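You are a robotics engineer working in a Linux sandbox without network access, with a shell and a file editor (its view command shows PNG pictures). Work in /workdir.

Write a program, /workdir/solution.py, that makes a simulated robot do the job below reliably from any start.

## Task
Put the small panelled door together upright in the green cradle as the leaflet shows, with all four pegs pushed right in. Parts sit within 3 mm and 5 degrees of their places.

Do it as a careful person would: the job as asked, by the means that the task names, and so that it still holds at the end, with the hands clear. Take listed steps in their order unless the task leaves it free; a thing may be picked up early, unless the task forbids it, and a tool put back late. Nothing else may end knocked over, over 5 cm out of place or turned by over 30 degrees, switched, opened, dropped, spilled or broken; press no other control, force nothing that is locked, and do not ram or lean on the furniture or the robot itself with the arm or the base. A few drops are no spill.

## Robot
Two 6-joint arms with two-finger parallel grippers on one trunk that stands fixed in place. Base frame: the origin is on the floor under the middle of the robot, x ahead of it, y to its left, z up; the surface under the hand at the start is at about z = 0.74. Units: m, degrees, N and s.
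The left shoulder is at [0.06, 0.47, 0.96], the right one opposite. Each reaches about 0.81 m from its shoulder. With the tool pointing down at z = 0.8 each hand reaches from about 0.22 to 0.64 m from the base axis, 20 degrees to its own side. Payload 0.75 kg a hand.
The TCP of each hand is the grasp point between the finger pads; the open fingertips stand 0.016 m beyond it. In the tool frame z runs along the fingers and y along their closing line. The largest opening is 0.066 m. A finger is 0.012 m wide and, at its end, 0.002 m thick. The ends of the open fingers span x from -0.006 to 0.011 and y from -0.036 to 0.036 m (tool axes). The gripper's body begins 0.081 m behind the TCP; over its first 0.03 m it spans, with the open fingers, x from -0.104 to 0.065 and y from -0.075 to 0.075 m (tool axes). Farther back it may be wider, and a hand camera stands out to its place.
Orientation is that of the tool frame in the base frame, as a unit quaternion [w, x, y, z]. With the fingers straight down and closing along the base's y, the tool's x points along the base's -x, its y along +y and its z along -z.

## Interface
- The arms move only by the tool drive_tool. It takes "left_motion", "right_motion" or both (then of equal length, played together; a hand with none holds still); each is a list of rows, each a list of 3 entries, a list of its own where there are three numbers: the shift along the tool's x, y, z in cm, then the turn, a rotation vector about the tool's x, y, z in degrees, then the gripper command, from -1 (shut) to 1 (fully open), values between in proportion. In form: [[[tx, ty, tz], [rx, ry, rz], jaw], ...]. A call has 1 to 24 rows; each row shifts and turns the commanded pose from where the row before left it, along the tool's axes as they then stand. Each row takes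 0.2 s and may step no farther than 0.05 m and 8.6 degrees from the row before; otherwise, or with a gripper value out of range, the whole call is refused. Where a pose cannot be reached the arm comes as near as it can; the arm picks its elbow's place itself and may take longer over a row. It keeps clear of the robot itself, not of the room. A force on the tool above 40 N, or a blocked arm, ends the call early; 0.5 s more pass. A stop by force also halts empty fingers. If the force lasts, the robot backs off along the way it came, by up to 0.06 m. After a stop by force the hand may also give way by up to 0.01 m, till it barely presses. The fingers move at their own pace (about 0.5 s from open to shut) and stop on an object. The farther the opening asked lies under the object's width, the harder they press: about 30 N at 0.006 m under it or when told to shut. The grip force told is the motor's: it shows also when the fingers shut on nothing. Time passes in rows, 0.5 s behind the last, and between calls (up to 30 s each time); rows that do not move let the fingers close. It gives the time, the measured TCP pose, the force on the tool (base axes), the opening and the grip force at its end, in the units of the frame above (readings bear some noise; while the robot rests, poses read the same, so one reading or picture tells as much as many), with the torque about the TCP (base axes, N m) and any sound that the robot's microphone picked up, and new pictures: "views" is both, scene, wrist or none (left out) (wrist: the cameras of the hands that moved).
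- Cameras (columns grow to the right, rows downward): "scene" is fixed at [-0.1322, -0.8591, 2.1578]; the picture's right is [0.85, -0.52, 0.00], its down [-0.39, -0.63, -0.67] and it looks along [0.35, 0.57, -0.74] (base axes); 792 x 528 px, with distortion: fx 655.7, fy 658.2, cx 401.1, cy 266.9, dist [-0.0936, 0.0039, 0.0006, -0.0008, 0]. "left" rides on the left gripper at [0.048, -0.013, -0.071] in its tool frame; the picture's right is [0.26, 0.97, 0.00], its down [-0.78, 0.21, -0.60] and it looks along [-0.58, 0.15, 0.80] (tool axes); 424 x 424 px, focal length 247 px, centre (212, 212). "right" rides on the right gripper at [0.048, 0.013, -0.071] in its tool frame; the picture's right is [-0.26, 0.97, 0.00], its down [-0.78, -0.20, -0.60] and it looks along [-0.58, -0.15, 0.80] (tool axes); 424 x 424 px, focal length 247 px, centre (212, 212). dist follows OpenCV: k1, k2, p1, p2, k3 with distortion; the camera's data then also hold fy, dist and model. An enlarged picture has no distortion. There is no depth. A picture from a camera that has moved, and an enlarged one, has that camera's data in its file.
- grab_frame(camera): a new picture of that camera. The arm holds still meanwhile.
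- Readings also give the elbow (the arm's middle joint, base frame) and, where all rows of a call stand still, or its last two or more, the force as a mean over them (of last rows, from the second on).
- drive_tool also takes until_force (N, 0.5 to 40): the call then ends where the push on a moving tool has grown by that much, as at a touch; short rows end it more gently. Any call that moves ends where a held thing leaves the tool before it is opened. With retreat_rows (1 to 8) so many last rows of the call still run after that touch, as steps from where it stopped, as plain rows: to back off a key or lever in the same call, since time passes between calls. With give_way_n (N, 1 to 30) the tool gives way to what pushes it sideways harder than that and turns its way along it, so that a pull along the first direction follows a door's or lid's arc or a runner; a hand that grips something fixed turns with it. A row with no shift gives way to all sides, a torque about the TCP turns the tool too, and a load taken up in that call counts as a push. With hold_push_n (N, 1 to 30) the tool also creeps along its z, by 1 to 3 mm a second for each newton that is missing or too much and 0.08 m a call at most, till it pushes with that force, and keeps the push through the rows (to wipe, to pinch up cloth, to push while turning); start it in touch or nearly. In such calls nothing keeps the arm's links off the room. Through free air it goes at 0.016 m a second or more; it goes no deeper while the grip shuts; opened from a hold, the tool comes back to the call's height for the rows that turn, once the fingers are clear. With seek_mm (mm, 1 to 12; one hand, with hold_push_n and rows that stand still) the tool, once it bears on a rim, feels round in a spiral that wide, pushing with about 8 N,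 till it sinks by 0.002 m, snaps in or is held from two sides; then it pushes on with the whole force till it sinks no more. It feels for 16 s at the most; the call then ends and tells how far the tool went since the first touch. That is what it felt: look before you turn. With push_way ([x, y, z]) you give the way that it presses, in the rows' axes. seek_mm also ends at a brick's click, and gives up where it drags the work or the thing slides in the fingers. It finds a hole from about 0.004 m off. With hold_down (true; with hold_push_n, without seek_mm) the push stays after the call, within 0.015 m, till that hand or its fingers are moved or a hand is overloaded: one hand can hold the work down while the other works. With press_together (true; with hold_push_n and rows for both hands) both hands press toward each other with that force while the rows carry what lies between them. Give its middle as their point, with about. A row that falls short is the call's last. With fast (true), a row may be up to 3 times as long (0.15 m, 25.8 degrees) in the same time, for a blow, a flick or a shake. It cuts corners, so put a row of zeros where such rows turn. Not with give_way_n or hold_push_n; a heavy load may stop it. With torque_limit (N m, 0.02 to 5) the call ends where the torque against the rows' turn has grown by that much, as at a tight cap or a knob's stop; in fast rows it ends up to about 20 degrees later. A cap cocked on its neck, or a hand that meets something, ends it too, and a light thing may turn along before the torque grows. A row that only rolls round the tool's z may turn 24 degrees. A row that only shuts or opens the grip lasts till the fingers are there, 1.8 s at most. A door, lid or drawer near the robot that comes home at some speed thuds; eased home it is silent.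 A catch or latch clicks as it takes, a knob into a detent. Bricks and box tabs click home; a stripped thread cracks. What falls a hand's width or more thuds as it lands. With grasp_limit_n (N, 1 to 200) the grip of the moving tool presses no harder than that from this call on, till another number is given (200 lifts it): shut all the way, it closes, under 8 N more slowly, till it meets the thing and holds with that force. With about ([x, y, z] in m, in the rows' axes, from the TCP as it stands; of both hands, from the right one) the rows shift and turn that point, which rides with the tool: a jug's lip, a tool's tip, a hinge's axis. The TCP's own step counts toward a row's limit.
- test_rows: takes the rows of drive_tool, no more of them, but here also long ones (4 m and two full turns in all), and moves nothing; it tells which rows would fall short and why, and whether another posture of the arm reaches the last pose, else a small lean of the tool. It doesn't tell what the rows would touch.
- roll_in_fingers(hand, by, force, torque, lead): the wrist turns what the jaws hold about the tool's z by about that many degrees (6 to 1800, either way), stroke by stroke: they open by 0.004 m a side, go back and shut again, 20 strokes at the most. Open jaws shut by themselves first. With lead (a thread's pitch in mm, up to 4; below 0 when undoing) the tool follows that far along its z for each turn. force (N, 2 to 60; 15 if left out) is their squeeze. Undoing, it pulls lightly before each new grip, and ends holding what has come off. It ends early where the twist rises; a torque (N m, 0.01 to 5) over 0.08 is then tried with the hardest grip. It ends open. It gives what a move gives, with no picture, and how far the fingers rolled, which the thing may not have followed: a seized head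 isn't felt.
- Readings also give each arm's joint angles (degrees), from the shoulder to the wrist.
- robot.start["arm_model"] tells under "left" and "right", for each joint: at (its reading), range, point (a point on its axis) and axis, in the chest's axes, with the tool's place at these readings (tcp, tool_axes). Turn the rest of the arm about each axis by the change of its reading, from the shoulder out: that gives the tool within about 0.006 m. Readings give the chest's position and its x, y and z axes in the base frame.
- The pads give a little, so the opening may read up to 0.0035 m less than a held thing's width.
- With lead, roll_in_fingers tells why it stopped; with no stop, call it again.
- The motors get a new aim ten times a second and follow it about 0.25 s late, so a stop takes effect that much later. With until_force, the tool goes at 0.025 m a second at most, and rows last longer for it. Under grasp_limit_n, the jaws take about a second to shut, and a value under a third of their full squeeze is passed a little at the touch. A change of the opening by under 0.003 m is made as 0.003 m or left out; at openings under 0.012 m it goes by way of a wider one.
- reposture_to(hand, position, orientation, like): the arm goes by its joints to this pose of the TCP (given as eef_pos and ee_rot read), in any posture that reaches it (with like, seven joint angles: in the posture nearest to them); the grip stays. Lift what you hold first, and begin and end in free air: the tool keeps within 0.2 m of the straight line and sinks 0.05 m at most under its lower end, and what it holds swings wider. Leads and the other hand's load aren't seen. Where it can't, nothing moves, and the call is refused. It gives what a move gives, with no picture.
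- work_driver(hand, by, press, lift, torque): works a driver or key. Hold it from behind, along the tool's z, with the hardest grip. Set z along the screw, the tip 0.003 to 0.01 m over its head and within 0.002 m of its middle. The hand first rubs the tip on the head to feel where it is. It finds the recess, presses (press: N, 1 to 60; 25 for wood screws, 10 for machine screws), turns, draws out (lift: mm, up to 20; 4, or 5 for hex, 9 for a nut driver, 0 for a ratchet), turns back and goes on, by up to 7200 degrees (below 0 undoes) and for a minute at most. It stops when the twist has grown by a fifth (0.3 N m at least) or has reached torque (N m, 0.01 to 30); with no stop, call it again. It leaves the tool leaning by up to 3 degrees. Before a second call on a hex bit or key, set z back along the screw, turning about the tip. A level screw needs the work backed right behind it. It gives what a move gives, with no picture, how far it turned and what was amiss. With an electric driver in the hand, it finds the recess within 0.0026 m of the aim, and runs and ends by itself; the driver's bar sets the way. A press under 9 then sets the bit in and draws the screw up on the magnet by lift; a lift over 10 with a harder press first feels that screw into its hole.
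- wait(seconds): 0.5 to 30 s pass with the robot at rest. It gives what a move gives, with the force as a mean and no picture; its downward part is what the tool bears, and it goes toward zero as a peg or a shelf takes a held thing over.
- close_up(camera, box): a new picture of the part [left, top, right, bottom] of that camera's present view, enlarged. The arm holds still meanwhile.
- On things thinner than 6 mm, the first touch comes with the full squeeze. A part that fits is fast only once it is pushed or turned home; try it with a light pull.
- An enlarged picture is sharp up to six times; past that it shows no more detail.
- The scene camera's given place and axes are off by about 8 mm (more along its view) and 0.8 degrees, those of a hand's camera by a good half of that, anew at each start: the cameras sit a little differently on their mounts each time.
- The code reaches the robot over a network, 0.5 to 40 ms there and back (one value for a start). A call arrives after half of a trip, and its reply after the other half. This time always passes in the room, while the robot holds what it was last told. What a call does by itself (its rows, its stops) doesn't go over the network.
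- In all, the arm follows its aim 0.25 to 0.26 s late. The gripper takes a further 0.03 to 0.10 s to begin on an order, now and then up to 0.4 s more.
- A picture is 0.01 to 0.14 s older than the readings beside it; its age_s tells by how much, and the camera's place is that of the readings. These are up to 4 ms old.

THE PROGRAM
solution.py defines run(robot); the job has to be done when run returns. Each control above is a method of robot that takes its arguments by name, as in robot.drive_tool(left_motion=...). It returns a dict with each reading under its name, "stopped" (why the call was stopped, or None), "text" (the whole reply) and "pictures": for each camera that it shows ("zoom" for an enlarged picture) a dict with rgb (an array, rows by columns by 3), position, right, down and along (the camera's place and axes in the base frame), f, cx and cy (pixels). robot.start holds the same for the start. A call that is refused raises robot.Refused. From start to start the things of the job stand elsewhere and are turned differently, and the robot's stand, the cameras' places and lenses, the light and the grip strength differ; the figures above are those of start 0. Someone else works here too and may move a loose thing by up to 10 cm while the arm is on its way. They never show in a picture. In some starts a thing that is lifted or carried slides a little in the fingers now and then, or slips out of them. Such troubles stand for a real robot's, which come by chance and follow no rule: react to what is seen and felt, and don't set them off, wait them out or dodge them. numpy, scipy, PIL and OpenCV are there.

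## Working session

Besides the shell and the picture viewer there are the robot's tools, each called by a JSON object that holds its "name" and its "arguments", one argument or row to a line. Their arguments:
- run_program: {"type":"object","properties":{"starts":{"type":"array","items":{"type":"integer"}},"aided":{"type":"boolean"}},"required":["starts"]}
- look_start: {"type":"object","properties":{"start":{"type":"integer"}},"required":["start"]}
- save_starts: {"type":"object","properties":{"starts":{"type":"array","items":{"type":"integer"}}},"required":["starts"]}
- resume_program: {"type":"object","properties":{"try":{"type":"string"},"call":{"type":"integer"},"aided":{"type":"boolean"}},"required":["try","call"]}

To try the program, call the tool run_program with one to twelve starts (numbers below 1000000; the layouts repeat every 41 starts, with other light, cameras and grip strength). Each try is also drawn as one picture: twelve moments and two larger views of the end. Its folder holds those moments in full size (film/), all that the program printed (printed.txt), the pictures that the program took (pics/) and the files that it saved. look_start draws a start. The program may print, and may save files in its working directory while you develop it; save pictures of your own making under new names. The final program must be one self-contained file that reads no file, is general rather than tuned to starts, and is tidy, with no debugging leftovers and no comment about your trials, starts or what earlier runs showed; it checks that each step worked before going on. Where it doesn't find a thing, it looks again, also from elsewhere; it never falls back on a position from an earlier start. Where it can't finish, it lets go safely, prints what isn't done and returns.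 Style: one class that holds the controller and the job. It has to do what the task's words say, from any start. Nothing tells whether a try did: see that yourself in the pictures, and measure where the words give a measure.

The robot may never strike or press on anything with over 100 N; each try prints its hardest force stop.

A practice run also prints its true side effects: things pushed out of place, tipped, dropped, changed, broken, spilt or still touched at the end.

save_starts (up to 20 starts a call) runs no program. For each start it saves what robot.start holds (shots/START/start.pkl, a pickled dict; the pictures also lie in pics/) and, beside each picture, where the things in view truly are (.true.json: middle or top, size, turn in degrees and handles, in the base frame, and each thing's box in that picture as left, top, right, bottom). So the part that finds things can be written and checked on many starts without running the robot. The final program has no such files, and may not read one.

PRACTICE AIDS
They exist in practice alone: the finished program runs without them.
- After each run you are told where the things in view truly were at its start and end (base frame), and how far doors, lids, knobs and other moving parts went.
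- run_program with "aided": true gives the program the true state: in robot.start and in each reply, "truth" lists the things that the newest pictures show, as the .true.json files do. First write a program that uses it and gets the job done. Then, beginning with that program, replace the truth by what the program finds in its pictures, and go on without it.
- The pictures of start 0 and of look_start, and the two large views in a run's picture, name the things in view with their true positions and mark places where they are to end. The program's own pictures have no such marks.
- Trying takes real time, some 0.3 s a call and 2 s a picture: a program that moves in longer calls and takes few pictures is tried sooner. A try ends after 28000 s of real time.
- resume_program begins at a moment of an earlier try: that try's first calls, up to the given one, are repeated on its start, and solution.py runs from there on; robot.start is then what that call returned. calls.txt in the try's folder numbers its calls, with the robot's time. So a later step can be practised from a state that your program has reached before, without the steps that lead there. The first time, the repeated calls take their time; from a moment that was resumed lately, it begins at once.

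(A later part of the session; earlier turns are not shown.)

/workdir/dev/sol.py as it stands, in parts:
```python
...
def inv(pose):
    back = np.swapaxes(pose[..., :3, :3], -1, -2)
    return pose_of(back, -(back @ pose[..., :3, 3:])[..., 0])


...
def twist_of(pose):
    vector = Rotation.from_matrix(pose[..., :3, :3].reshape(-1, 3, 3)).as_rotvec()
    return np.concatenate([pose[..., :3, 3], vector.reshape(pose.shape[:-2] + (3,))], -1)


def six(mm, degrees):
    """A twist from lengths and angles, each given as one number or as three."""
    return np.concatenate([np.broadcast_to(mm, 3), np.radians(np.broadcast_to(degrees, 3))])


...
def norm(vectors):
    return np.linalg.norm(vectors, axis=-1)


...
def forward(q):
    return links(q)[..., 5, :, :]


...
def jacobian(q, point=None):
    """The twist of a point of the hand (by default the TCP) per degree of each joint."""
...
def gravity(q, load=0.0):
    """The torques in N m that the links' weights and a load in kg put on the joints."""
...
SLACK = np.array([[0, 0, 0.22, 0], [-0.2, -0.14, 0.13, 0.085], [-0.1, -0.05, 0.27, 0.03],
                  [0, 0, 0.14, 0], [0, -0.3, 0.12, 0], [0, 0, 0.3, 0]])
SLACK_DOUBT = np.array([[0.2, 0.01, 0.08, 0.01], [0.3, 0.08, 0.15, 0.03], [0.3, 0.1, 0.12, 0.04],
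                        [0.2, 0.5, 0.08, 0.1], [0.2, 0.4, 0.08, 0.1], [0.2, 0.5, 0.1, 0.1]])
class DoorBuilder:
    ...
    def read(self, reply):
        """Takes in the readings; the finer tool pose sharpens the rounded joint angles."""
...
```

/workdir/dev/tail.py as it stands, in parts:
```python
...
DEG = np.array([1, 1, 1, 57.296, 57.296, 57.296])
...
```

View /workdir/m.png

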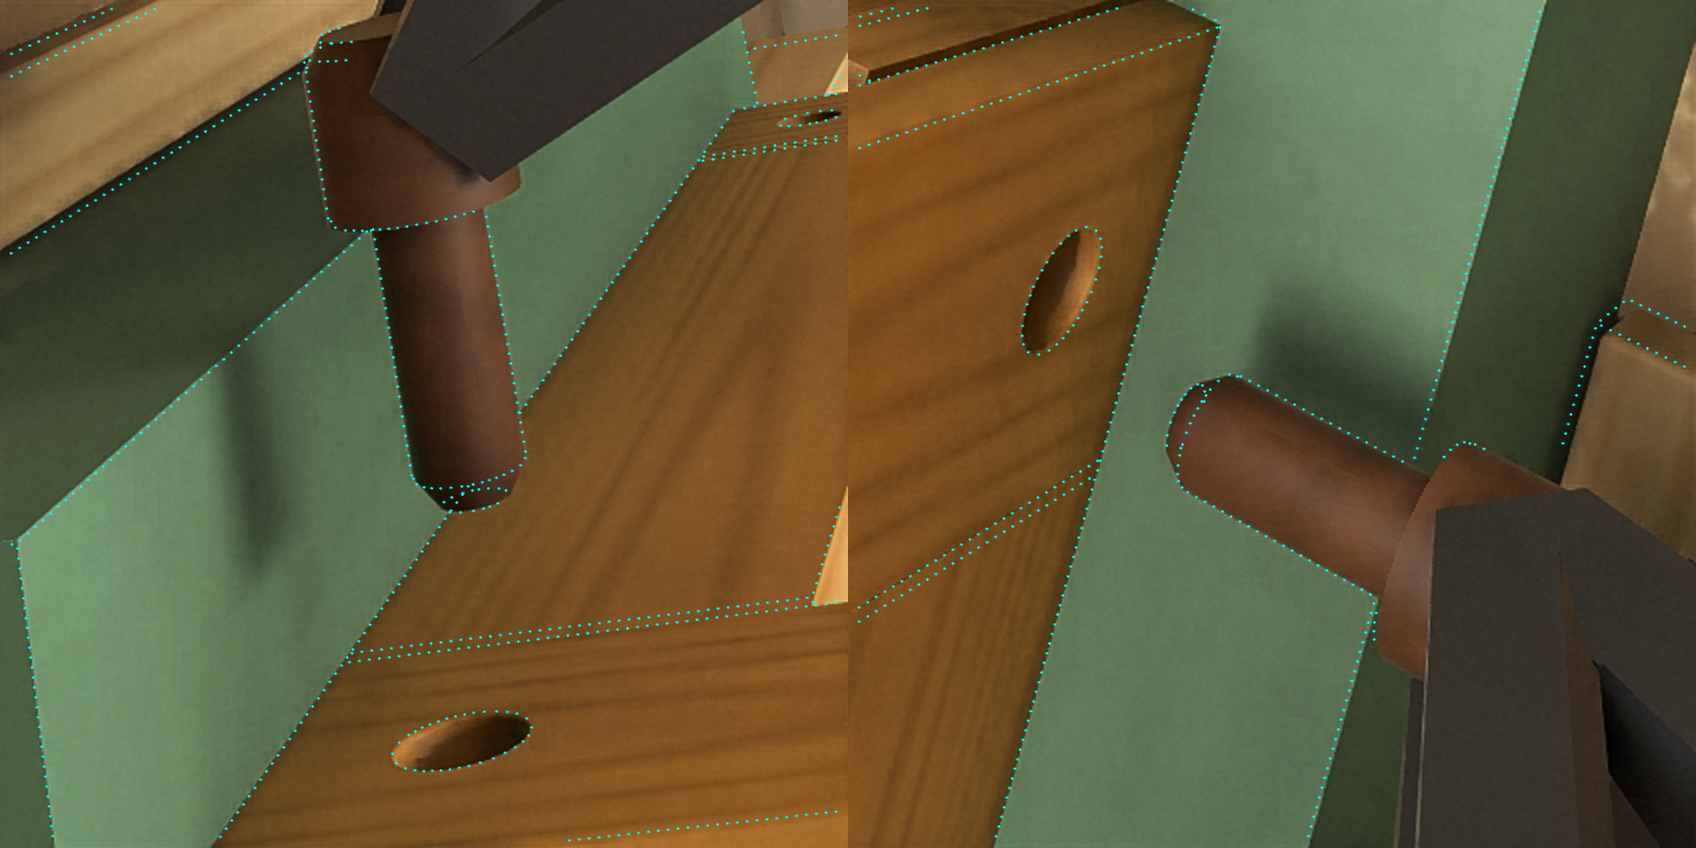

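```bash
cd /workdir/dev; cat > t_slack.py <<'E'
import sys
exec(open('/workdir/dev/sol.py').read()); exec(open('/workdir/dev/tail.py').read())
M = []
for r in ('013_start0', '015_start0', '016_start0'): M += pickle.load(open(f'/workdir/runs/{r}/moves.pk', 'rb'))
print(len(M))
if len(sys.argv) > 1:
  last = {}
  for name, start, aim, q, way, noise, load, pred in M:
    s = (aim - pred) * (way != 0)
    trav = norm(twist_of(inv(forward(start)) @ forward(q))[:3])
    print(name[0], f'{trav:6.1f}', way.astype(int), 'q3', q[2].round(), 'dq', np.clip(q - start, -9, 9), 'sur', s, 'cart', (jacobian(q) @ -s) * DEG, load)
E
python3 t_slack.py 1 | sed -n '30,140p' | cut -c1-200
```

```text
l    3.4 [ 0  1  0 -1 -1 -1] q3 75.0 dq [-0.02  0.38 -0.06  0.13 -0.52 -0.29] sur [ 0.   -0.29  0.   -0.23  0.14  0.21] cart [ 0.21  0.74 -2.98  0.28  0.04  0.13] 0
l    0.4 [ 0 -1  0 -1  1  1] q3 75.0 dq [ 0.    0.06 -0.04 -0.14  0.01  0.04] sur [-0.   -0.19  0.    0.07  0.08  0.02] cart [-0.17  0.07 -1.77  0.05  0.12  0.08] 0
l    3.0 [ 0 -1  0  1  1  0] q3 75.0 dq [ 0.01 -0.3  -0.03 -0.05  0.33  0.21] sur [-0.    0.21  0.    0.09 -0.26 -0.  ] cart [-0.54 -0.12  2.03 -0.07  0.11 -0.06] 0
l  143.2 [ 1  1 -1  1  1 -1] q3 32.0 dq [ 3.56  9.   -9.    3.98  9.   -8.52] sur [ 0.01 -0.69  0.97 -0.35 -0.55  0.39] cart [ 1.06  0.32 -2.48  0.45  0.11  0.2 ] 0.11
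l   73.3 [ 1  1  1 -1 -1  1] q3 33.0 dq [ 3.12  5.79  1.12 -1.11 -5.45  5.23] sur [ 0.03 -0.73 -0.13  0.03  0.37 -0.14] cart [-0.18 -0.28 -8.47  0.29  0.36 -0.03] 0.11
r  391.8 [ 1  1  1 -1 -1  1] q3 124.0 dq [ 9.  9.  9. -9. -9.  9.] sur [-0.13 -0.14  0.03 -0.24  0.24  0.47] cart [-1.07  1.19 -1.65 -0.32  0.23  0.35] 0
r  115.8 [-1  1 -1 -1 -1  1] q3 118.0 dq [-0.91  9.   -6.21 -9.   -7.31  9.  ] sur [ 0.06  0.21 -0.13 -0.32  0.08  0.19] cart [-0.04 -1.01  0.75  0.04  0.08 -0.17] 0
l    9.3 [ 0 -1  0  0  1 -1] q3 33.0 dq [-0.   -0.77 -0.25  0.22  0.52 -0.42] sur [ 0.    0.16  0.   -0.   -0.26  0.3 ] cart [-0.63  0.4   1.56  0.06  0.19  0.18] 0.11
l    3.7 [ 0  1  0 -1 -1  1] q3 32.0 dq [ 0.02 -0.16 -0.35 -0.04  0.29  0.2 ] sur [-0.    0.3   0.   -0.05 -0.34 -0.08] cart [-0.67  0.61  2.97  0.05 -0.05 -0.19] 0.11
l    7.4 [ 0  0  1 -1 -1  1] q3 33.0 dq [ 0.01  0.1   1.13  0.01 -0.83  0.11] sur [-0.   -0.   -0.19 -0.12  0.12 -0.06] cart [ 0.13  0.42 -1.2   0.14 -0.04 -0.01] 0.11
l   38.5 [ 1  1  1 -1 -1  1] q3 38.0 dq [ 0.3   1.28  4.91 -0.78 -6.18  2.94] sur [-0.25 -0.51  0.36  0.29 -0.13 -0.41] cart [ 1.43  1.22 -3.17 -0.07  0.22 -0.14] 0.11
l    7.1 [-1 -1  1  1  0 -1] q3 38.0 dq [-0.47 -0.23 -0.62  0.41  0.18 -0.53] sur [ 0.23 -0.19  0.81 -0.14 -0.    0.13] cart [ 0.47 -3.07  2.72 -0.27 -0.52 -0.13] 0.11
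l    6.8 [ 1  0  1 -1  1  0] q3 39.0 dq [ 0.03 -0.19  1.48 -0.21 -0.64  0.1 ] sur [ 0.18  0.   -1.07  0.14  0.73 -0.  ] cart [-2.61 -0.65 -5.78  0.15  0.38  0.1 ] 0.11
l    7.3 [ 1  0 -1  1  1  0] q3 38.0 dq [ 0.36 -0.06 -0.88  0.    0.39  0.14] sur [-0.17  0.    0.21  0.09  0.06 -0.  ] cart [ 1.9   0.53  1.48 -0.24 -0.16  0.2 ] 0.11
l    1.6 [ 0  1 -1  1  1 -1] q3 37.0 dq [-0.02  0.68 -1.19  0.36  1.03 -0.21] sur [ 0.    0.24 -0.02 -0.19 -0.4  -0.01] cart [-0.56  0.98  1.98  0.24  0.   -0.17] 0.11
l    3.1 [ 0  1 -1 -1  0 -1] q3 36.0 dq [-0.02  0.55 -0.52 -0.04  0.19 -0.16] sur [ 0.   -0.3   0.24 -0.01 -0.    0.08] cart [ 0.31 -0.18 -1.91  0.05  0.08  0.07] 0.11
l    4.4 [ 0 -1  0  1  0  0] q3 37.0 dq [-0.01 -0.21  1.23 -0.08 -0.97  0.42] sur [ 0.    0.11 -0.    0.11  0.   -0.  ] cart [-0.05 -0.38  1.31 -0.15 -0.02  0.01] 0.11
l    0.9 [ 0  0 -1  0  1 -1] q3 38.0 dq [ 0.03 -0.02  0.19 -0.05 -0.1   0.13] sur [-0.    0.   -0.39  0.    0.33 -0.27] cart [-0.16  0.3  -2.12  0.06 -0.06 -0.12] 0.11
l    0.8 [ 0  0 -1  0  1 -1] q3 38.0 dq [ 0.01 -0.02  0.16  0.01 -0.05  0.1 ] sur [-0.    0.   -0.33 -0.    0.21 -0.21] cart [-0.35  0.39 -1.87  0.09  0.02 -0.12] 0.11
l   35.4 [ 1 -1  1  0  1  1] q3 41.0 dq [ 1.04 -4.9   3.29  0.01  1.49  0.42] sur [ 0.03  0.38 -0.9  -0.    0.86 -0.07] cart [ 0.12 -0.12 -0.66 -0.16 -0.27  0.22] 0
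r  193.2 [ 1 -1 -1  1  1 -1] q3 102.0 dq [ 1.02 -9.   -9.    9.    6.03 -9.  ] sur [-0.2  -0.18  0.38  0.45 -0.54 -0.06] cart [ 0.77  1.01  1.84 -0.28 -0.52 -0.15] 0
r  433.6 [-1 -1 -1  1  1  1] q3 101.0 dq [-9.   -9.   -0.85  9.    9.    3.81] sur [-0.12 -0.06  0.33 -0.05  0.17 -0.47] cart [ 1.63  0.52  1.43  0.02 -0.44 -0.34] 0
l  248.1 [ 1 -1  1 -1  1 -1] q3 84.0 dq [ 9.   -9.    9.   -9.    8.52 -9.  ] sur [ 0.04 -0.14  0.34 -0.17 -0.4   0.05] cart [-0.13  0.06  0.41  0.15  0.11 -0.28] 0
l  184.6 [ 1  1  1 -1  1 -1] q3 88.0 dq [ 9.    6.66  4.42 -7.88  6.98 -9.  ] sur [ 0.02 -0.01  0.26  0.06 -0.29  0.14] cart [ 0.24 -0.27  1.45 -0.12  0.03 -0.1 ] 0
l  117.4 [-1  1 -1 -1 -1 -1] q3 75.0 dq [-0.83  9.   -9.   -7.35 -6.04 -9.  ] sur [-0.06 -0.03  0.5  -0.09 -0.12  0.16] cart [ 1.71  1.03  1.74  0.12 -0.25  0.02] 0
l   13.7 [-1 -1  1 -1 -1  1] q3 77.0 dq [-1.09 -0.27  2.31 -0.64 -2.55  1.09] sur [-0.03  0.18 -0.06 -0.03  0.05 -0.22] cart [ 0.15  0.36  1.11  0.08 -0.32 -0.08] 0
l   24.8 [-1  1  1 -1 -1  1] q3 78.0 dq [-2.22  1.3   0.79 -1.34 -2.76  0.4 ] sur [-0.04 -0.03  0.47 -0.07 -0.13  0.2 ] cart [ 1.76  0.69  1.7   0.06 -0.21  0.02] 0
l    1.6 [ 0  0  1 -1 -1  1] q3 79.0 dq [ 0.01  0.01  0.3  -0.1  -0.19  0.44] sur [-0.   -0.   -0.06  0.02  0.14 -0.31] cart [ 0.14  0.1  -0.43  0.07 -0.26 -0.07] 0
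r    2.2 [ 1  0  1 -1  1 -1] q3 102.0 dq [ 0.04  0.    0.27 -0.27  0.22 -0.49] sur [ 0.12 -0.   -0.18  0.17 -0.06  0.25] cart [-0.73 -1.   -0.9  -0.15  0.25  0.09] 0
l   35.6 [-1  1 -1  1  1 -1] q3 70.0 dq [-1.57  0.67 -7.41  0.5   3.26 -6.78] sur [-0.11 -0.07 -0.14 -0.28 -0.2   0.3 ] cart [-1.43  1.23 -1.74  0.14  0.6   0.03] 0.075
l   75.8 [-1  1 -1  1 -1 -1] q3 56.0 dq [-8.19  6.81 -9.    2.15 -1.53 -9.  ] sur [ 0.02 -0.04 -0.31  0.17 -0.08 -0.15] cart [-1.27 -0.63 -1.41 -0.19  0.27 -0.14] 0.075
l  136.8 [-1 -1 -1  1  1 -1] q3 45.0 dq [-5.53 -7.87 -9.    3.06  7.54 -9.  ] sur [-0.05  0.16 -0.04 -0.16  0.08 -0.15] cart [ 0.18  0.82  0.94  0.14 -0.3   0.03] 0.075
l  360.7 [-1  1 -1  1 -1 -1] q3 30.0 dq [-9.    9.   -9.    0.71 -9.   -9.  ] sur [-0.08 -0.34 -1.2   0.36  0.66 -0.45] cart [  0.32   1.19 -10.97   0.41   0.72   0.32] 0.075
r  435.7 [ 1  1  1  1 -1 -1] q3 112.0 dq [ 9.  9.  9.  9. -9. -9.] sur [ 0.09  0.19 -0.06  1.14  0.02 -1.23] cart [-0.   -1.46  0.44 -0.16  0.14 -0.22] 0
l   21.9 [-1 -1 -1  1  1 -1] q3 29.0 dq [-0.03 -1.05 -1.63  0.62  0.7  -0.86] sur [-0.01  0.96  0.07 -0.16 -0.08  0.3 ] cart [ 0.23  0.31 11.65 -0.48 -0.62  0.13] 0.075
l   26.8 [ 0  1  0 -1  0  1] q3 30.0 dq [ 0.01  1.51  1.43 -0.46 -0.39  0.58] sur [-0.   -0.51 -0.    0.31  0.   -0.31] cart [-0.59 -0.33 -5.47  0.07  0.34 -0.17] 0.075
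l   23.7 [ 0 -1 -1  1  1  0] q3 29.0 dq [-0.   -1.2  -1.6   0.38  0.93 -0.52] sur [ 0.    0.4   0.78 -0.27 -0.84  0.  ] cart [-1.14  0.23  8.67 -0.16 -0.66 -0.62] 0.075
l   16.6 [ 0  1  0 -1 -1  1] q3 28.0 dq [-0.03  1.43 -0.04  0.11 -0.61 -0.4 ] sur [ 0.   -0.65  0.   -0.16  0.12  0.55] cart [ 0.37  0.32 -8.08  0.49  0.8   0.41] 0.075
l   13.6 [ 0  0  1 -1 -1  1] q3 31.0 dq [-0.    0.18  2.23 -1.04 -1.54  1.8 ] sur [ 0.   -0.   -1.18 -0.16  0.41  0.04] cart [-0.53  1.56 -8.15  0.7   0.63  0.33] 0.075
l    9.0 [ 0 -1  0 -1 -1  1] q3 31.0 dq [-0.   -0.68  0.15 -0.67 -0.19  0.92] sur [ 0.   -0.04 -0.    0.1   0.04 -0.22] cart [-0.02 -0.18 -0.16 -0.07 -0.11 -0.09] 0.075
l    2.3 [-1  1  1 -1 -1  1] q3 37.0 dq [ 0.04  0.09  0.48 -0.83 -0.4   1.12] sur [-0.13  0.26 -0.19  0.18 -0.02 -0.13] cart [ 0.82  0.88  2.2  -0.18 -0.05  0.07] 0.075
l    0.6 [-1  0  1  0 -1  1] q3 38.0 dq [ 0.02 -0.19  0.28  0.1  -0.02  0.18] sur [-0.08  0.   -0.1  -0.   -0.12 -0.11] cart [ 0.14  0.92 -0.81  0.1   0.06 -0.07] 0.075
l    0.9 [-1  0  1 -1 -1  1] q3 38.0 dq [-0.02  0.08 -0.05  0.09 -0.16 -0.09] sur [-0.04 -0.    0.18 -0.17  0.    0.11] cart [ 0.91  0.25  0.92  0.02 -0.16  0.07] 0.075
l   33.9 [ 1 -1  1 -1  0  1] q3 50.0 dq [ 1.97 -7.8   9.   -2.9  -0.38  5.19] sur [ 0.27  0.16 -0.57  0.36  0.   -0.26] cart [-3.9  -1.72 -1.25 -0.03  0.32 -0.33] 0
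l  372.2 [-1 -1  1  1 -1  1] q3 127.0 dq [-5.77 -9.    9.    9.   -3.95  9.  ] sur [ 0.08 -0.48  0.49  0.19  0.19 -0.04] cart [ 1.45 -2.81 -0.94 -0.21  0.13 -0.13] 0
l  124.1 [ 1  1  1  1 -1  1] q3 129.0 dq [ 9.    9.    2.15  9.   -9.    3.7 ] sur [ 0.14  0.35  0.03 -0.5   0.18  0.38] cart [ 0.28 -2.76  2.85 -0.38 -0.3  -0.45] 0
l   47.2 [ 1  1 -1  1 -1 -1] q3 122.0 dq [ 3.77  7.88 -7.86  4.01 -1.42 -1.18] sur [-0.01 -0.17  0.28  0.2  -0.09  0.02] cart [ 1.25 -0.07  0.05 -0.14 -0.12  0.23] 0
l   24.1 [ 1  1 -1  1 -1 -1] q3 117.0 dq [ 1.67  3.77 -4.57  1.29 -1.19  0.19] sur [ 0.05  0.1   0.17  0.61  0.06 -0.38] cart [ 0.64 -0.07  1.21 -0.09 -0.04  0.25] 0
l    0.9 [ 0  1  1  1  0 -1] q3 117.0 dq [ 0.01  0.01 -0.01  0.48 -0.07 -0.1 ] sur [-0.    0.08  0.12 -0.22  0.    0.01] cart [ 0.94 -0.84  1.5   0.   -0.23 -0.19] 0
l    0.9 [ 0  1  1  0  1 -1] q3 117.0 dq [-0.    0.04 -0.    0.51  0.16 -0.63] sur [ 0.    0.01  0.09 -0.   -0.07  0.53] cart [ 0.61 -0.15  0.75 -0.49 -0.17  0.3 ] 0
l    0.3 [ 0  0  0 -1 -1  1] q3 117.0 dq [-0.01  0.03 -0.01 -0.03 -0.02 -0.07] sur [ 0.   -0.    0.   -0.34 -0.09  0.43] cart [ 0.31 -0.48  0.49 -0.2  -0.17 -0.04] 0
l   38.3 [ 1 -1  1 -1 -1  1] q3 120.0 dq [ 0.11 -7.29  2.39 -8.62 -2.86  9.  ] sur [ 0.   -0.58  0.05  0.62 -0.15 -0.43] cart [-0.48  1.19 -4.99  0.3   0.57  0.32] 0.075
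l   45.1 [-1 -1  1 -1  1 -1] q3 124.0 dq [-7.02 -1.11  4.04 -3.27  5.62 -2.18] sur [-0.05 -0.36  0.19 -0.07 -0.21  0.08] cart [ 1.07  0.41 -1.34  0.15 -0.04  0.16] 0.075
l  153.1 [-1  1 -1 -1  1  1] q3 102.0 dq [-9.    3.46 -9.   -9.    9.    9.  ] sur [ 0.02  0.23 -0.92 -0.64  0.22  0.33] cart [-2.01  2.1  -2.55  0.49  0.05 -0.37] 0.075
l   53.0 [ 1  1 -1  1 -1 -1] q3 98.0 dq [ 2.72  8.4  -4.66  4.99 -2.63 -5.23] sur [-0.05  0.04 -0.1   0.09  0.04 -0.23] cart [-0.12  0.73 -0.41  0.17  0.11 -0.04] 0.075
r  125.2 [1 0 1 1 1 1] q3 113.0 dq [7.85 0.28 0.63 9.   9.   9.  ] sur [ 0.28 -0.   -0.29 -0.34 -0.24  0.01] cart [ 0.83 -2.09 -1.02  0.18  0.41 -0.32] 0
r  107.5 [ 1  1 -1  1  1  1] q3 106.0 dq [ 9.    9.   -7.37  9.    9.    9.  ] sur [-0.11  0.23 -0.2  -0.52  0.41 -0.12] cart [ 0.01 -0.69 -0.04 -0.1   0.49 -0.41] 0
r   25.0 [-1  1 -1 -1  1  1] q3 106.0 dq [-3.62  0.35  0.05 -4.84  1.39  2.18] sur [-0.1  -0.04 -0.09 -0.13 -0.04  0.09] cart [-0.91  0.21 -0.79 -0.05  0.05  0.02] 0
l    9.7 [ 1  1 -1 -1 -1 -1] q3 98.0 dq [ 0.27  0.75 -0.04 -0.94 -1.07  0.05] sur [-0.16  0.19 -0.04  0.32  0.2  -0.26] cart [ 0.43  0.88  0.83 -0.16  0.16  0.06] 0.075
l    1.7 [-1  1  0  1  0 -1] q3 97.0 dq [-0.13  0.34 -0.07  0.45  0.29 -0.38] sur [ 0.04 -0.21  0.   -0.3  -0.    0.17] cart [-0.01 -0.39 -1.44  0.17 -0.05 -0.13] 0.075
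l    0.9 [ 0 -1  0 -1 -1  1] q3 97.0 dq [ 0.01 -0.03  0.04  0.12 -0.33 -0.2 ] sur [-0.   -0.13 -0.   -0.49  0.16  0.42] cart [ 0.38 -0.82 -0.51 -0.09 -0.16 -0.19] 0.075
l    1.3 [ 0 -1  0 -1  1  1] q3 97.0 dq [ 0.   -0.   -0.09 -0.27  0.39  0.23] sur [-0.   -0.14  0.   -0.18 -0.28  0.14] cart [ 0.28  0.89 -0.75  0.23 -0.12  0.19] 0.075
l    4.7 [-1  1  1  1 -1 -1] q3 98.0 dq [ 0.06  0.37  0.28  0.62 -0.37 -0.5 ] sur [-0.1   0.11  0.11 -0.29  0.03  0.09] cart [ 1.35 -0.26  2.09 -0.12 -0.29 -0.08] 0.075
l    1.2 [ 0  0  1 -1 -1  0] q3 98.0 dq [ 0.   -0.02 -0.09  0.    0.24 -0.28] sur [-0.    0.    0.21 -0.09 -0.33  0.  ] cart [ 1.14  0.02  1.86  0.04 -0.35  0.18] 0.075
l    0.9 [ 0  0  1  0 -1  1] q3 98.0 dq [ 0.02 -0.03 -0.09 -0.03 -0.02  0.41] sur [-0.    0.    0.22  0.   -0.15 -0.33] cart [ 0.93 -0.47  1.5   0.18 -0.22 -0.07] 0.075
l   36.5 [-1 -1  1 -1  1  0] q3 103.0 dq [-3.29 -5.02  5.19 -2.14  2.15 -0.35] sur [ 0.07  0.01 -0.19 -0.09  0.16  0.  ] cart [-1.08 -0.27 -1.03  0.11  0.14 -0.25] 0
l   81.6 [-1 -1  1 -1  1  1] q3 108.0 dq [-3.23 -9.    5.38 -9.    3.58  9.  ] sur [ 0.01  0.14 -0.22 -0.07  0.01  0.11] cart [-0.55  0.74 -0.    0.01 -0.    0.  ] 0
l  412.6 [ 1 -1 -1 -1  1 -1] q3 102.0 dq [ 9.   -9.   -6.42 -9.    9.   -9.  ] sur [-0.06 -0.06 -0.32  0.3  -0.01 -0.02] cart [-0.6  -0.82 -1.89 -0.32  0.37 -0.01] 0
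r  432.8 [-1 -1  1 -1  1  1] q3 109.0 dq [-9.   -9.    2.99 -9.    9.    9.  ] sur [ 0.18 -0.08  0.03  0.12 -0.   -0.07] cart [ 0.84 -0.87 -0.27 -0.13  0.01 -0.27] 0
r  159.2 [-1  1 -1 -1  1 -1] q3 102.0 dq [-9.    2.23 -6.74 -9.    8.9  -9.  ] sur [-0.36 -0.05 -0.27  0.22  0.17 -0.18] cart [ 0.12  0.68 -1.58 -0.21  0.16  0.13] 0
l  435.3 [-1  1 -1  1 -1  1] q3 96.0 dq [-9.    9.   -6.07  9.   -9.    9.  ] sur [ 0.09  0.16  0.15  0.16 -0.01 -0.07] cart [-0.32 -1.46  1.42 -0.28 -0.01 -0.03] 0
l   45.8 [ 1  1  1  1 -1 -1] q3 97.0 dq [ 3.91  3.58  1.54  3.7  -5.52 -2.12] sur [ 0.18 -0.1   0.29  0.17  0.01 -0.02] cart [-0.5  -2.37 -0.07 -0.22  0.01 -0.09] 0
l    0.2 [ 1 -1  1  1  0  0] q3 97.0 dq [ 0.03  0.   -0.03 -0.08  0.07  0.09] sur [ 0.07 -0.06  0.17  0.15 -0.   -0.  ] cart [-0.24 -1.14 -0.09 -0.16  0.03  0.04] 0
l   26.2 [ 1  1  1  1 -1 -1] q3 98.0 dq [ 2.44  2.03  0.62  2.51 -2.73 -1.2 ] sur [-0.07  0.07 -0.07 -0.15 -0.13 -0.06] cart [ 0.52  1.02  0.72  0.2  -0.07 -0.01] 0
l    1.4 [-1  0  0 -1 -1  0] q3 98.0 dq [-0.02 -0.01  0.08 -0.03 -0.45  0.02] sur [-0.02  0.   -0.   -0.14  0.21 -0.  ] cart [ 0.61 -0.52 -0.08 -0.12 -0.06 -0.19] 0
l  275.8 [-1  1 -1 -1 -1 -1] q3 60.0 dq [-7.43  5.7  -9.   -8.47 -9.   -9.  ] sur [ 0.11 -0.21  0.51  0.32 -0.39 -0.15] cart [-0.93 -1.19  0.18 -0.02  0.21  0.08] 0.002
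l  120.9 [ 1  1 -1  1 -1 -1] q3 54.0 dq [ 0.48  9.   -5.52  8.04 -9.   -9.  ] sur [ 0.04  0.27 -0.24 -0.21 -0.27  0.33] cart [-0.09  1.05  1.72  0.03 -0.09  0.3 ] 0.002
r  390.6 [ 1  1  1  1 -1  1] q3 138.0 dq [ 9.  9.  9.  9. -9.  9.] sur [ 0.29  0.36 -0.03 -0.19 -0.1  -0.08] cart [ 2.19 -1.49  2.78  0.28 -0.25 -0.47] 0
r   31.1 [-1  1 -1 -1  1  1] q3 132.0 dq [-2.16  5.22 -5.99 -3.22  0.21  1.4 ] sur [ 0.02 -0.16  0.2  -0.   -0.16  0.05] cart [ 0.88  0.38  0.11  0.14 -0.12  0.05] 0
r   57.1 [ 1 -1  0 -1 -1 -1] q3 132.0 dq [ 3.98 -9.   -0.01 -9.   -9.   -9.  ] sur [-0.04 -0.28  0.    0.2  -0.07  0.3 ] cart [-1.15 -0.02 -1.88 -0.17  0.01  0.44] 0
r   97.5 [ 1 -1 -1 -1 -1 -1] q3 115.0 dq [ 9.   -1.47 -9.   -9.   -9.   -9.  ] sur [-0.04  0.11  0.27 -0.08  0.06  0.19] cart [ 1.45  1.14  2.62  0.18 -0.45  0.1 ] 0
r   46.9 [-1  1 -1 -1  1  1] q3 105.0 dq [-1.41  8.43 -9.   -3.53  2.5   3.48] sur [ 0.2  -0.17 -0.15  0.37 -0.14 -0.49] cart [-0.34 -2.34 -2.87 -0.27  0.53 -0.28] 0
```

```bash
cd /workdir/dev; cat > t_slack2.py <<'E'
import sys
exec(open('/workdir/dev/sol.py').read()); exec(open('/workdir/dev/tail.py').read())
from scipy.optimize import minimize
M = []
for r in ('013_start0', '015_start0', '016_start0'): M += pickle.load(open(f'/workdir/runs/{r}/moves.pk', 'rb'))
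D = {'left': [], 'right': []}
for name, start, aim, q, way, noise, load, pred in M:
    L = D[name]; prev = L[-1]['q'] if L else start
    g = gravity(q, load); moved = (q - start) * way > 0.015
    L.append(dict(q=q, start=start, aim=aim, way=way, g=g, moved=moved, J=jacobian(q), pred=pred, noise=noise, load=load,
                  travel=norm(twist_of(inv(forward(start)) @ forward(q)) / six(1, 0.25)) + norm(twist_of(inv(forward(prev)) @ forward(start)) / six(1, .25))))
def run(p, show=False):
    cs, cr, corr, js, rn, rc, rr, tiny = np.exp(p)
    nll = 0; errs = []
    for name, L in D.items():
        x = np.r_[SLACK.ravel(), np.zeros(6)]; C = six(cs, cr) ** 2
        P = np.diag(np.r_[SLACK_DOUBT.ravel() ** 2, C])
        for m in L:
            k = np.exp(-(m['travel'] + tiny) / corr)
            F = np.r_[np.ones(24), np.full(6, k)]; x = x * F; P = P * np.outer(F, F)
            P[24:, 24:] += np.diag(C) * (1 - k * k)
            for j in range(6): P[4 * j, 4 * j] += js ** 2 * min(1, m['travel'] / 100)
            way = m['way']; terms = np.stack(np.broadcast_arrays(1, m['g'], way, way * abs(m['g'])), -1)
            Ji = np.linalg.inv(m['J'])
            H = np.zeros((6, 30)); H[:, 24:] = Ji
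            for j in range(6): H[j, 4 * j:4 * j + 4] = terms[j]
            y = m['aim'] - m['q'] + np.where(m['moved'], 0, 0.015 * way)
            s = way != 0
            if not s.any(): continue
            R = (np.eye(6) * rn ** 2 + Ji @ np.diag(six(rc, rr) ** 2) @ Ji.T)[s][:, s]
            S = H[s] @ P @ H[s].T + R; e = y[s] - H[s] @ x
            d2 = e @ np.linalg.solve(S, e); nll += 0.5 * (np.linalg.slogdet(S)[1] + (6 + s.sum()) * np.log(1 + d2 / 6))
            full = np.zeros(6); full[s] = e
            errs.append(np.r_[m['travel'], m['q'][2], m['J'] @ full * DEG, m['J'] @ ((m['aim'] - m['pred']) * s) * DEG])
            K = P @ H[s].T @ np.linalg.inv(S); x = x + K @ e; P = P - K @ S @ K.T
        if show: print(name, x[:24].reshape(6, 4).T)
    if show:
        e = np.array(errs)
        for lab, sel in (('small', e[:, 0] < 8), ('mid', (e[:, 0] >= 8) & (e[:, 0] < 50)), ('big', e[:, 0] >= 50)):
            for lab2, sel2 in (('straight', e[:, 1] < 45), ('bent', e[:, 1] >= 45)):
                print(lab, lab2, (sel & sel2).sum(), 'new', np.sqrt((e[sel & sel2, 2:8] ** 2).mean(0)), 'old', np.sqrt((e[sel & sel2, 8:] ** 2).mean(0)))
    return nll
r = minimize(run, np.log([0.8, 0.2, 30, 0.05, 0.05, 0.3, 0.1, 1]), method='Nelder-Mead', options=dict(maxfev=500))
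print(np.exp(r.x), r.fun); run(r.x, True)
E
python3 t_slack2.py
```

```text
[0.55 0.09 4.44 0.   0.1  0.   0.   1.03] -562.3198950369798
left [[-0.03  0.11 -0.09  0.06 -0.02 -0.06]
 [ 0.   -0.19 -0.14 -0.77 -0.66 -0.01]
 [ 0.23  0.28  0.35  0.18  0.15  0.17]
 [ 0.    0.05  0.   -0.   -0.04 -0.  ]]
right [[ 0.01 -0.15 -0.22  0.11 -0.01 -0.03]
 [ 0.   -0.17 -0.08 -1.01 -0.55 -0.21]
 [ 0.3   0.14  0.27  0.14  0.07  0.25]
 [ 0.    0.09  0.01  0.02  0.    0.  ]]
small straight 12 new [1.25 1.09 2.52 0.2  0.2  0.11] old [1.02 1.04 2.45 0.15 0.2  0.12]
small bent 17 new [0.55 0.51 1.11 0.16 0.16 0.14] old [0.62 0.61 1.31 0.19 0.17 0.16]
mid straight 10 new [0.77 0.8  5.11 0.3  0.44 0.23] old [0.72 0.73 6.25 0.33 0.46 0.29]
mid bent 19 new [0.85 0.88 0.87 0.14 0.15 0.16] old [1.38 1.09 1.22 0.16 0.22 0.16]
big straight 4 new [0.52 0.7  6.54 0.32 0.39 0.17] old [0.65 0.75 7.06 0.35 0.41 0.22]
big bent 48 new [0.92 1.07 2.55 0.26 0.34 0.16] old [1.01 1.2  2.17 0.25 0.34 0.22]
```

```bash
cd /workdir/dev; cat > t_slack3.py <<'E'
import sys
exec(open('/workdir/dev/sol.py').read()); exec(open('/workdir/dev/tail.py').read())
from scipy.optimize import least_squares
M = []
for r in sys.argv[1:]: M += pickle.load(open(f'/workdir/runs/{r}/moves.pk', 'rb'))
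name, start, aim, q, way, noise, load, pred = (np.array(c) for c in zip(*M))
g = np.array([gravity(a, b) for a, b in zip(q, load)]); J = jacobian(q); Ji = np.linalg.inv(J)
sig = np.sqrt(((Ji * six(0.55, 0.09)) ** 2).sum(-1))
trav = norm(twist_of(inv(forward(start)) @ forward(q)) / six(1, .25))
for j in range(6):
    s = (way[:, j] != 0) & ((q - start)[:, j] * way[:, j] > 0.015)
    for lab, extra in (('base', []), ('dither', [way[:, j] * sig[:, j] * (1 - np.exp(-trav / 5))]), ('trav', [way[:, j] * (1 - np.exp(-trav / 10))]), ('both', [way[:, j] * sig[:, j] * (1 - np.exp(-trav / 5)), way[:, j] * (1 - np.exp(-trav / 10))])):
        A = np.stack([name == 'left', name == 'right', g[:, j], way[:, j], way[:, j] * abs(g[:, j]), *extra], 1).astype(float)[s]
        w = 1 / np.sqrt(0.08 ** 2 + sig[s, j] ** 2)
        x = np.linalg.lstsq(np.vstack([A * w[:, None], np.eye(A.shape[1])]), np.r_[(aim - q)[s, j] * w, np.zeros(A.shape[1])], rcond=None)[0]
        r = (aim - q)[s, j] - A @ x
        print(j, lab, s.sum(), x.round(3), 'rms', r.std().round(3), 'norm', (r * w).std().round(2), 'sig', np.percentile(sig[s, j], [10, 50, 90]), 'g', np.percentile(g[s, j], [10, 90]))
E
python3 t_slack3.py 013_start0 015_start0 016_start0
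```

```text
0 base 82 [-0.02  0.    0.    0.25  0.  ] rms 0.127 norm 0.97 sig [0.06 0.08 0.12] g [0. 0.]
0 dither 82 [-0.02  0.    0.    0.2   0.    0.72] rms 0.122 norm 0.95 sig [0.06 0.08 0.12] g [0. 0.]
0 trav 82 [-0.02  0.   -0.    0.26  0.   -0.01] rms 0.127 norm 0.97 sig [0.06 0.08 0.12] g [0. 0.]
0 both 82 [-0.02  0.    0.    0.25  0.    1.16 -0.09] rms 0.12 norm 0.93 sig [0.06 0.08 0.12] g [0. 0.]
1 base 88 [ 0.17  0.07 -0.2   0.3   0.06] rms 0.221 norm 1.15 sig [0.11 0.12 0.29] g [4.37 9.46]
1 dither 88 [ 0.15  0.05 -0.2   0.35  0.06 -0.81] rms 0.198 norm 1.12 sig [0.11 0.12 0.29] g [4.37 9.46]
1 trav 88 [ 0.17  0.07 -0.2   0.26  0.06  0.03] rms 0.222 norm 1.15 sig [0.11 0.12 0.29] g [4.37 9.46]
1 both 88 [ 0.14  0.04 -0.2   0.17  0.08 -1.3   0.17] rms 0.193 norm 1.1 sig [0.11 0.12 0.29] g [4.37 9.46]
2 base 84 [-0.25 -0.13 -0.09  0.21  0.05] rms 0.32 norm 1.12 sig [0.14 0.17 0.53] g [2.48 3.8 ]
2 dither 84 [-0.24 -0.12 -0.09  0.23  0.07 -0.59] rms 0.308 norm 1.11 sig [0.14 0.17 0.53] g [2.48 3.8 ]
2 trav 84 [-0.25 -0.13 -0.09  0.21  0.05  0.  ] rms 0.32 norm 1.12 sig [0.14 0.17 0.53] g [2.48 3.8 ]
2 both 84 [-0.24 -0.12 -0.09  0.18  0.08 -0.61  0.05] rms 0.306 norm 1.11 sig [0.14 0.17 0.53] g [2.48 3.8 ]
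3 base 90 [ 0.07  0.1  -0.84  0.17 -0.02] rms 0.303 norm 1.03 sig [0.09 0.2  0.34] g [-0.32  0.47]
3 dither 90 [ 0.07  0.1  -0.84  0.14 -0.02  0.26] rms 0.295 norm 1.03 sig [0.09 0.2  0.34] g [-0.32  0.47]
3 trav 90 [ 0.08  0.1  -0.84  0.2  -0.02 -0.03] rms 0.303 norm 1.03 sig [0.09 0.2  0.34] g [-0.32  0.47]
3 both 90 [ 0.07  0.1  -0.84  0.18 -0.03  0.38 -0.07] rms 0.293 norm 1.02 sig [0.09 0.2  0.34] g [-0.32  0.47]
4 base 95 [-0.03 -0.05 -0.67  0.12 -0.07] rms 0.222 norm 1.0 sig [0.13 0.15 0.3 ] g [-0.45  0.23]
4 dither 95 [-0.03 -0.05 -0.66  0.1  -0.07  0.17] rms 0.223 norm 1.0 sig [0.13 0.15 0.3 ] g [-0.45  0.23]
4 trav 95 [-0.04 -0.05 -0.66  0.06 -0.05  0.07] rms 0.221 norm 0.99 sig [0.13 0.15 0.3 ] g [-0.45  0.23]
4 both 95 [-0.04 -0.05 -0.66  0.06 -0.05 -0.12  0.09] rms 0.221 norm 0.99 sig [0.13 0.15 0.3 ] g [-0.45  0.23]
5 base 91 [-0.04 -0.04 -0.5   0.18  0.39] rms 0.309 norm 1.06 sig [0.15 0.2  0.37] g [-0.03  0.02]
5 dither 91 [-0.04 -0.04 -0.54  0.05 -0.03  0.82] rms 0.275 norm 1.01 sig [0.15 0.2  0.37] g [-0.03  0.02]
5 trav 91 [-0.04 -0.05 -0.63  0.08  0.2   0.13] rms 0.304 norm 1.04 sig [0.15 0.2  0.37] g [-0.03  0.02]
5 both 91 [-0.04 -0.04 -0.55  0.04 -0.04  0.79  0.01] rms 0.276 norm 1.01 sig [0.15 0.2  0.37] g [-0.03  0.02]
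```

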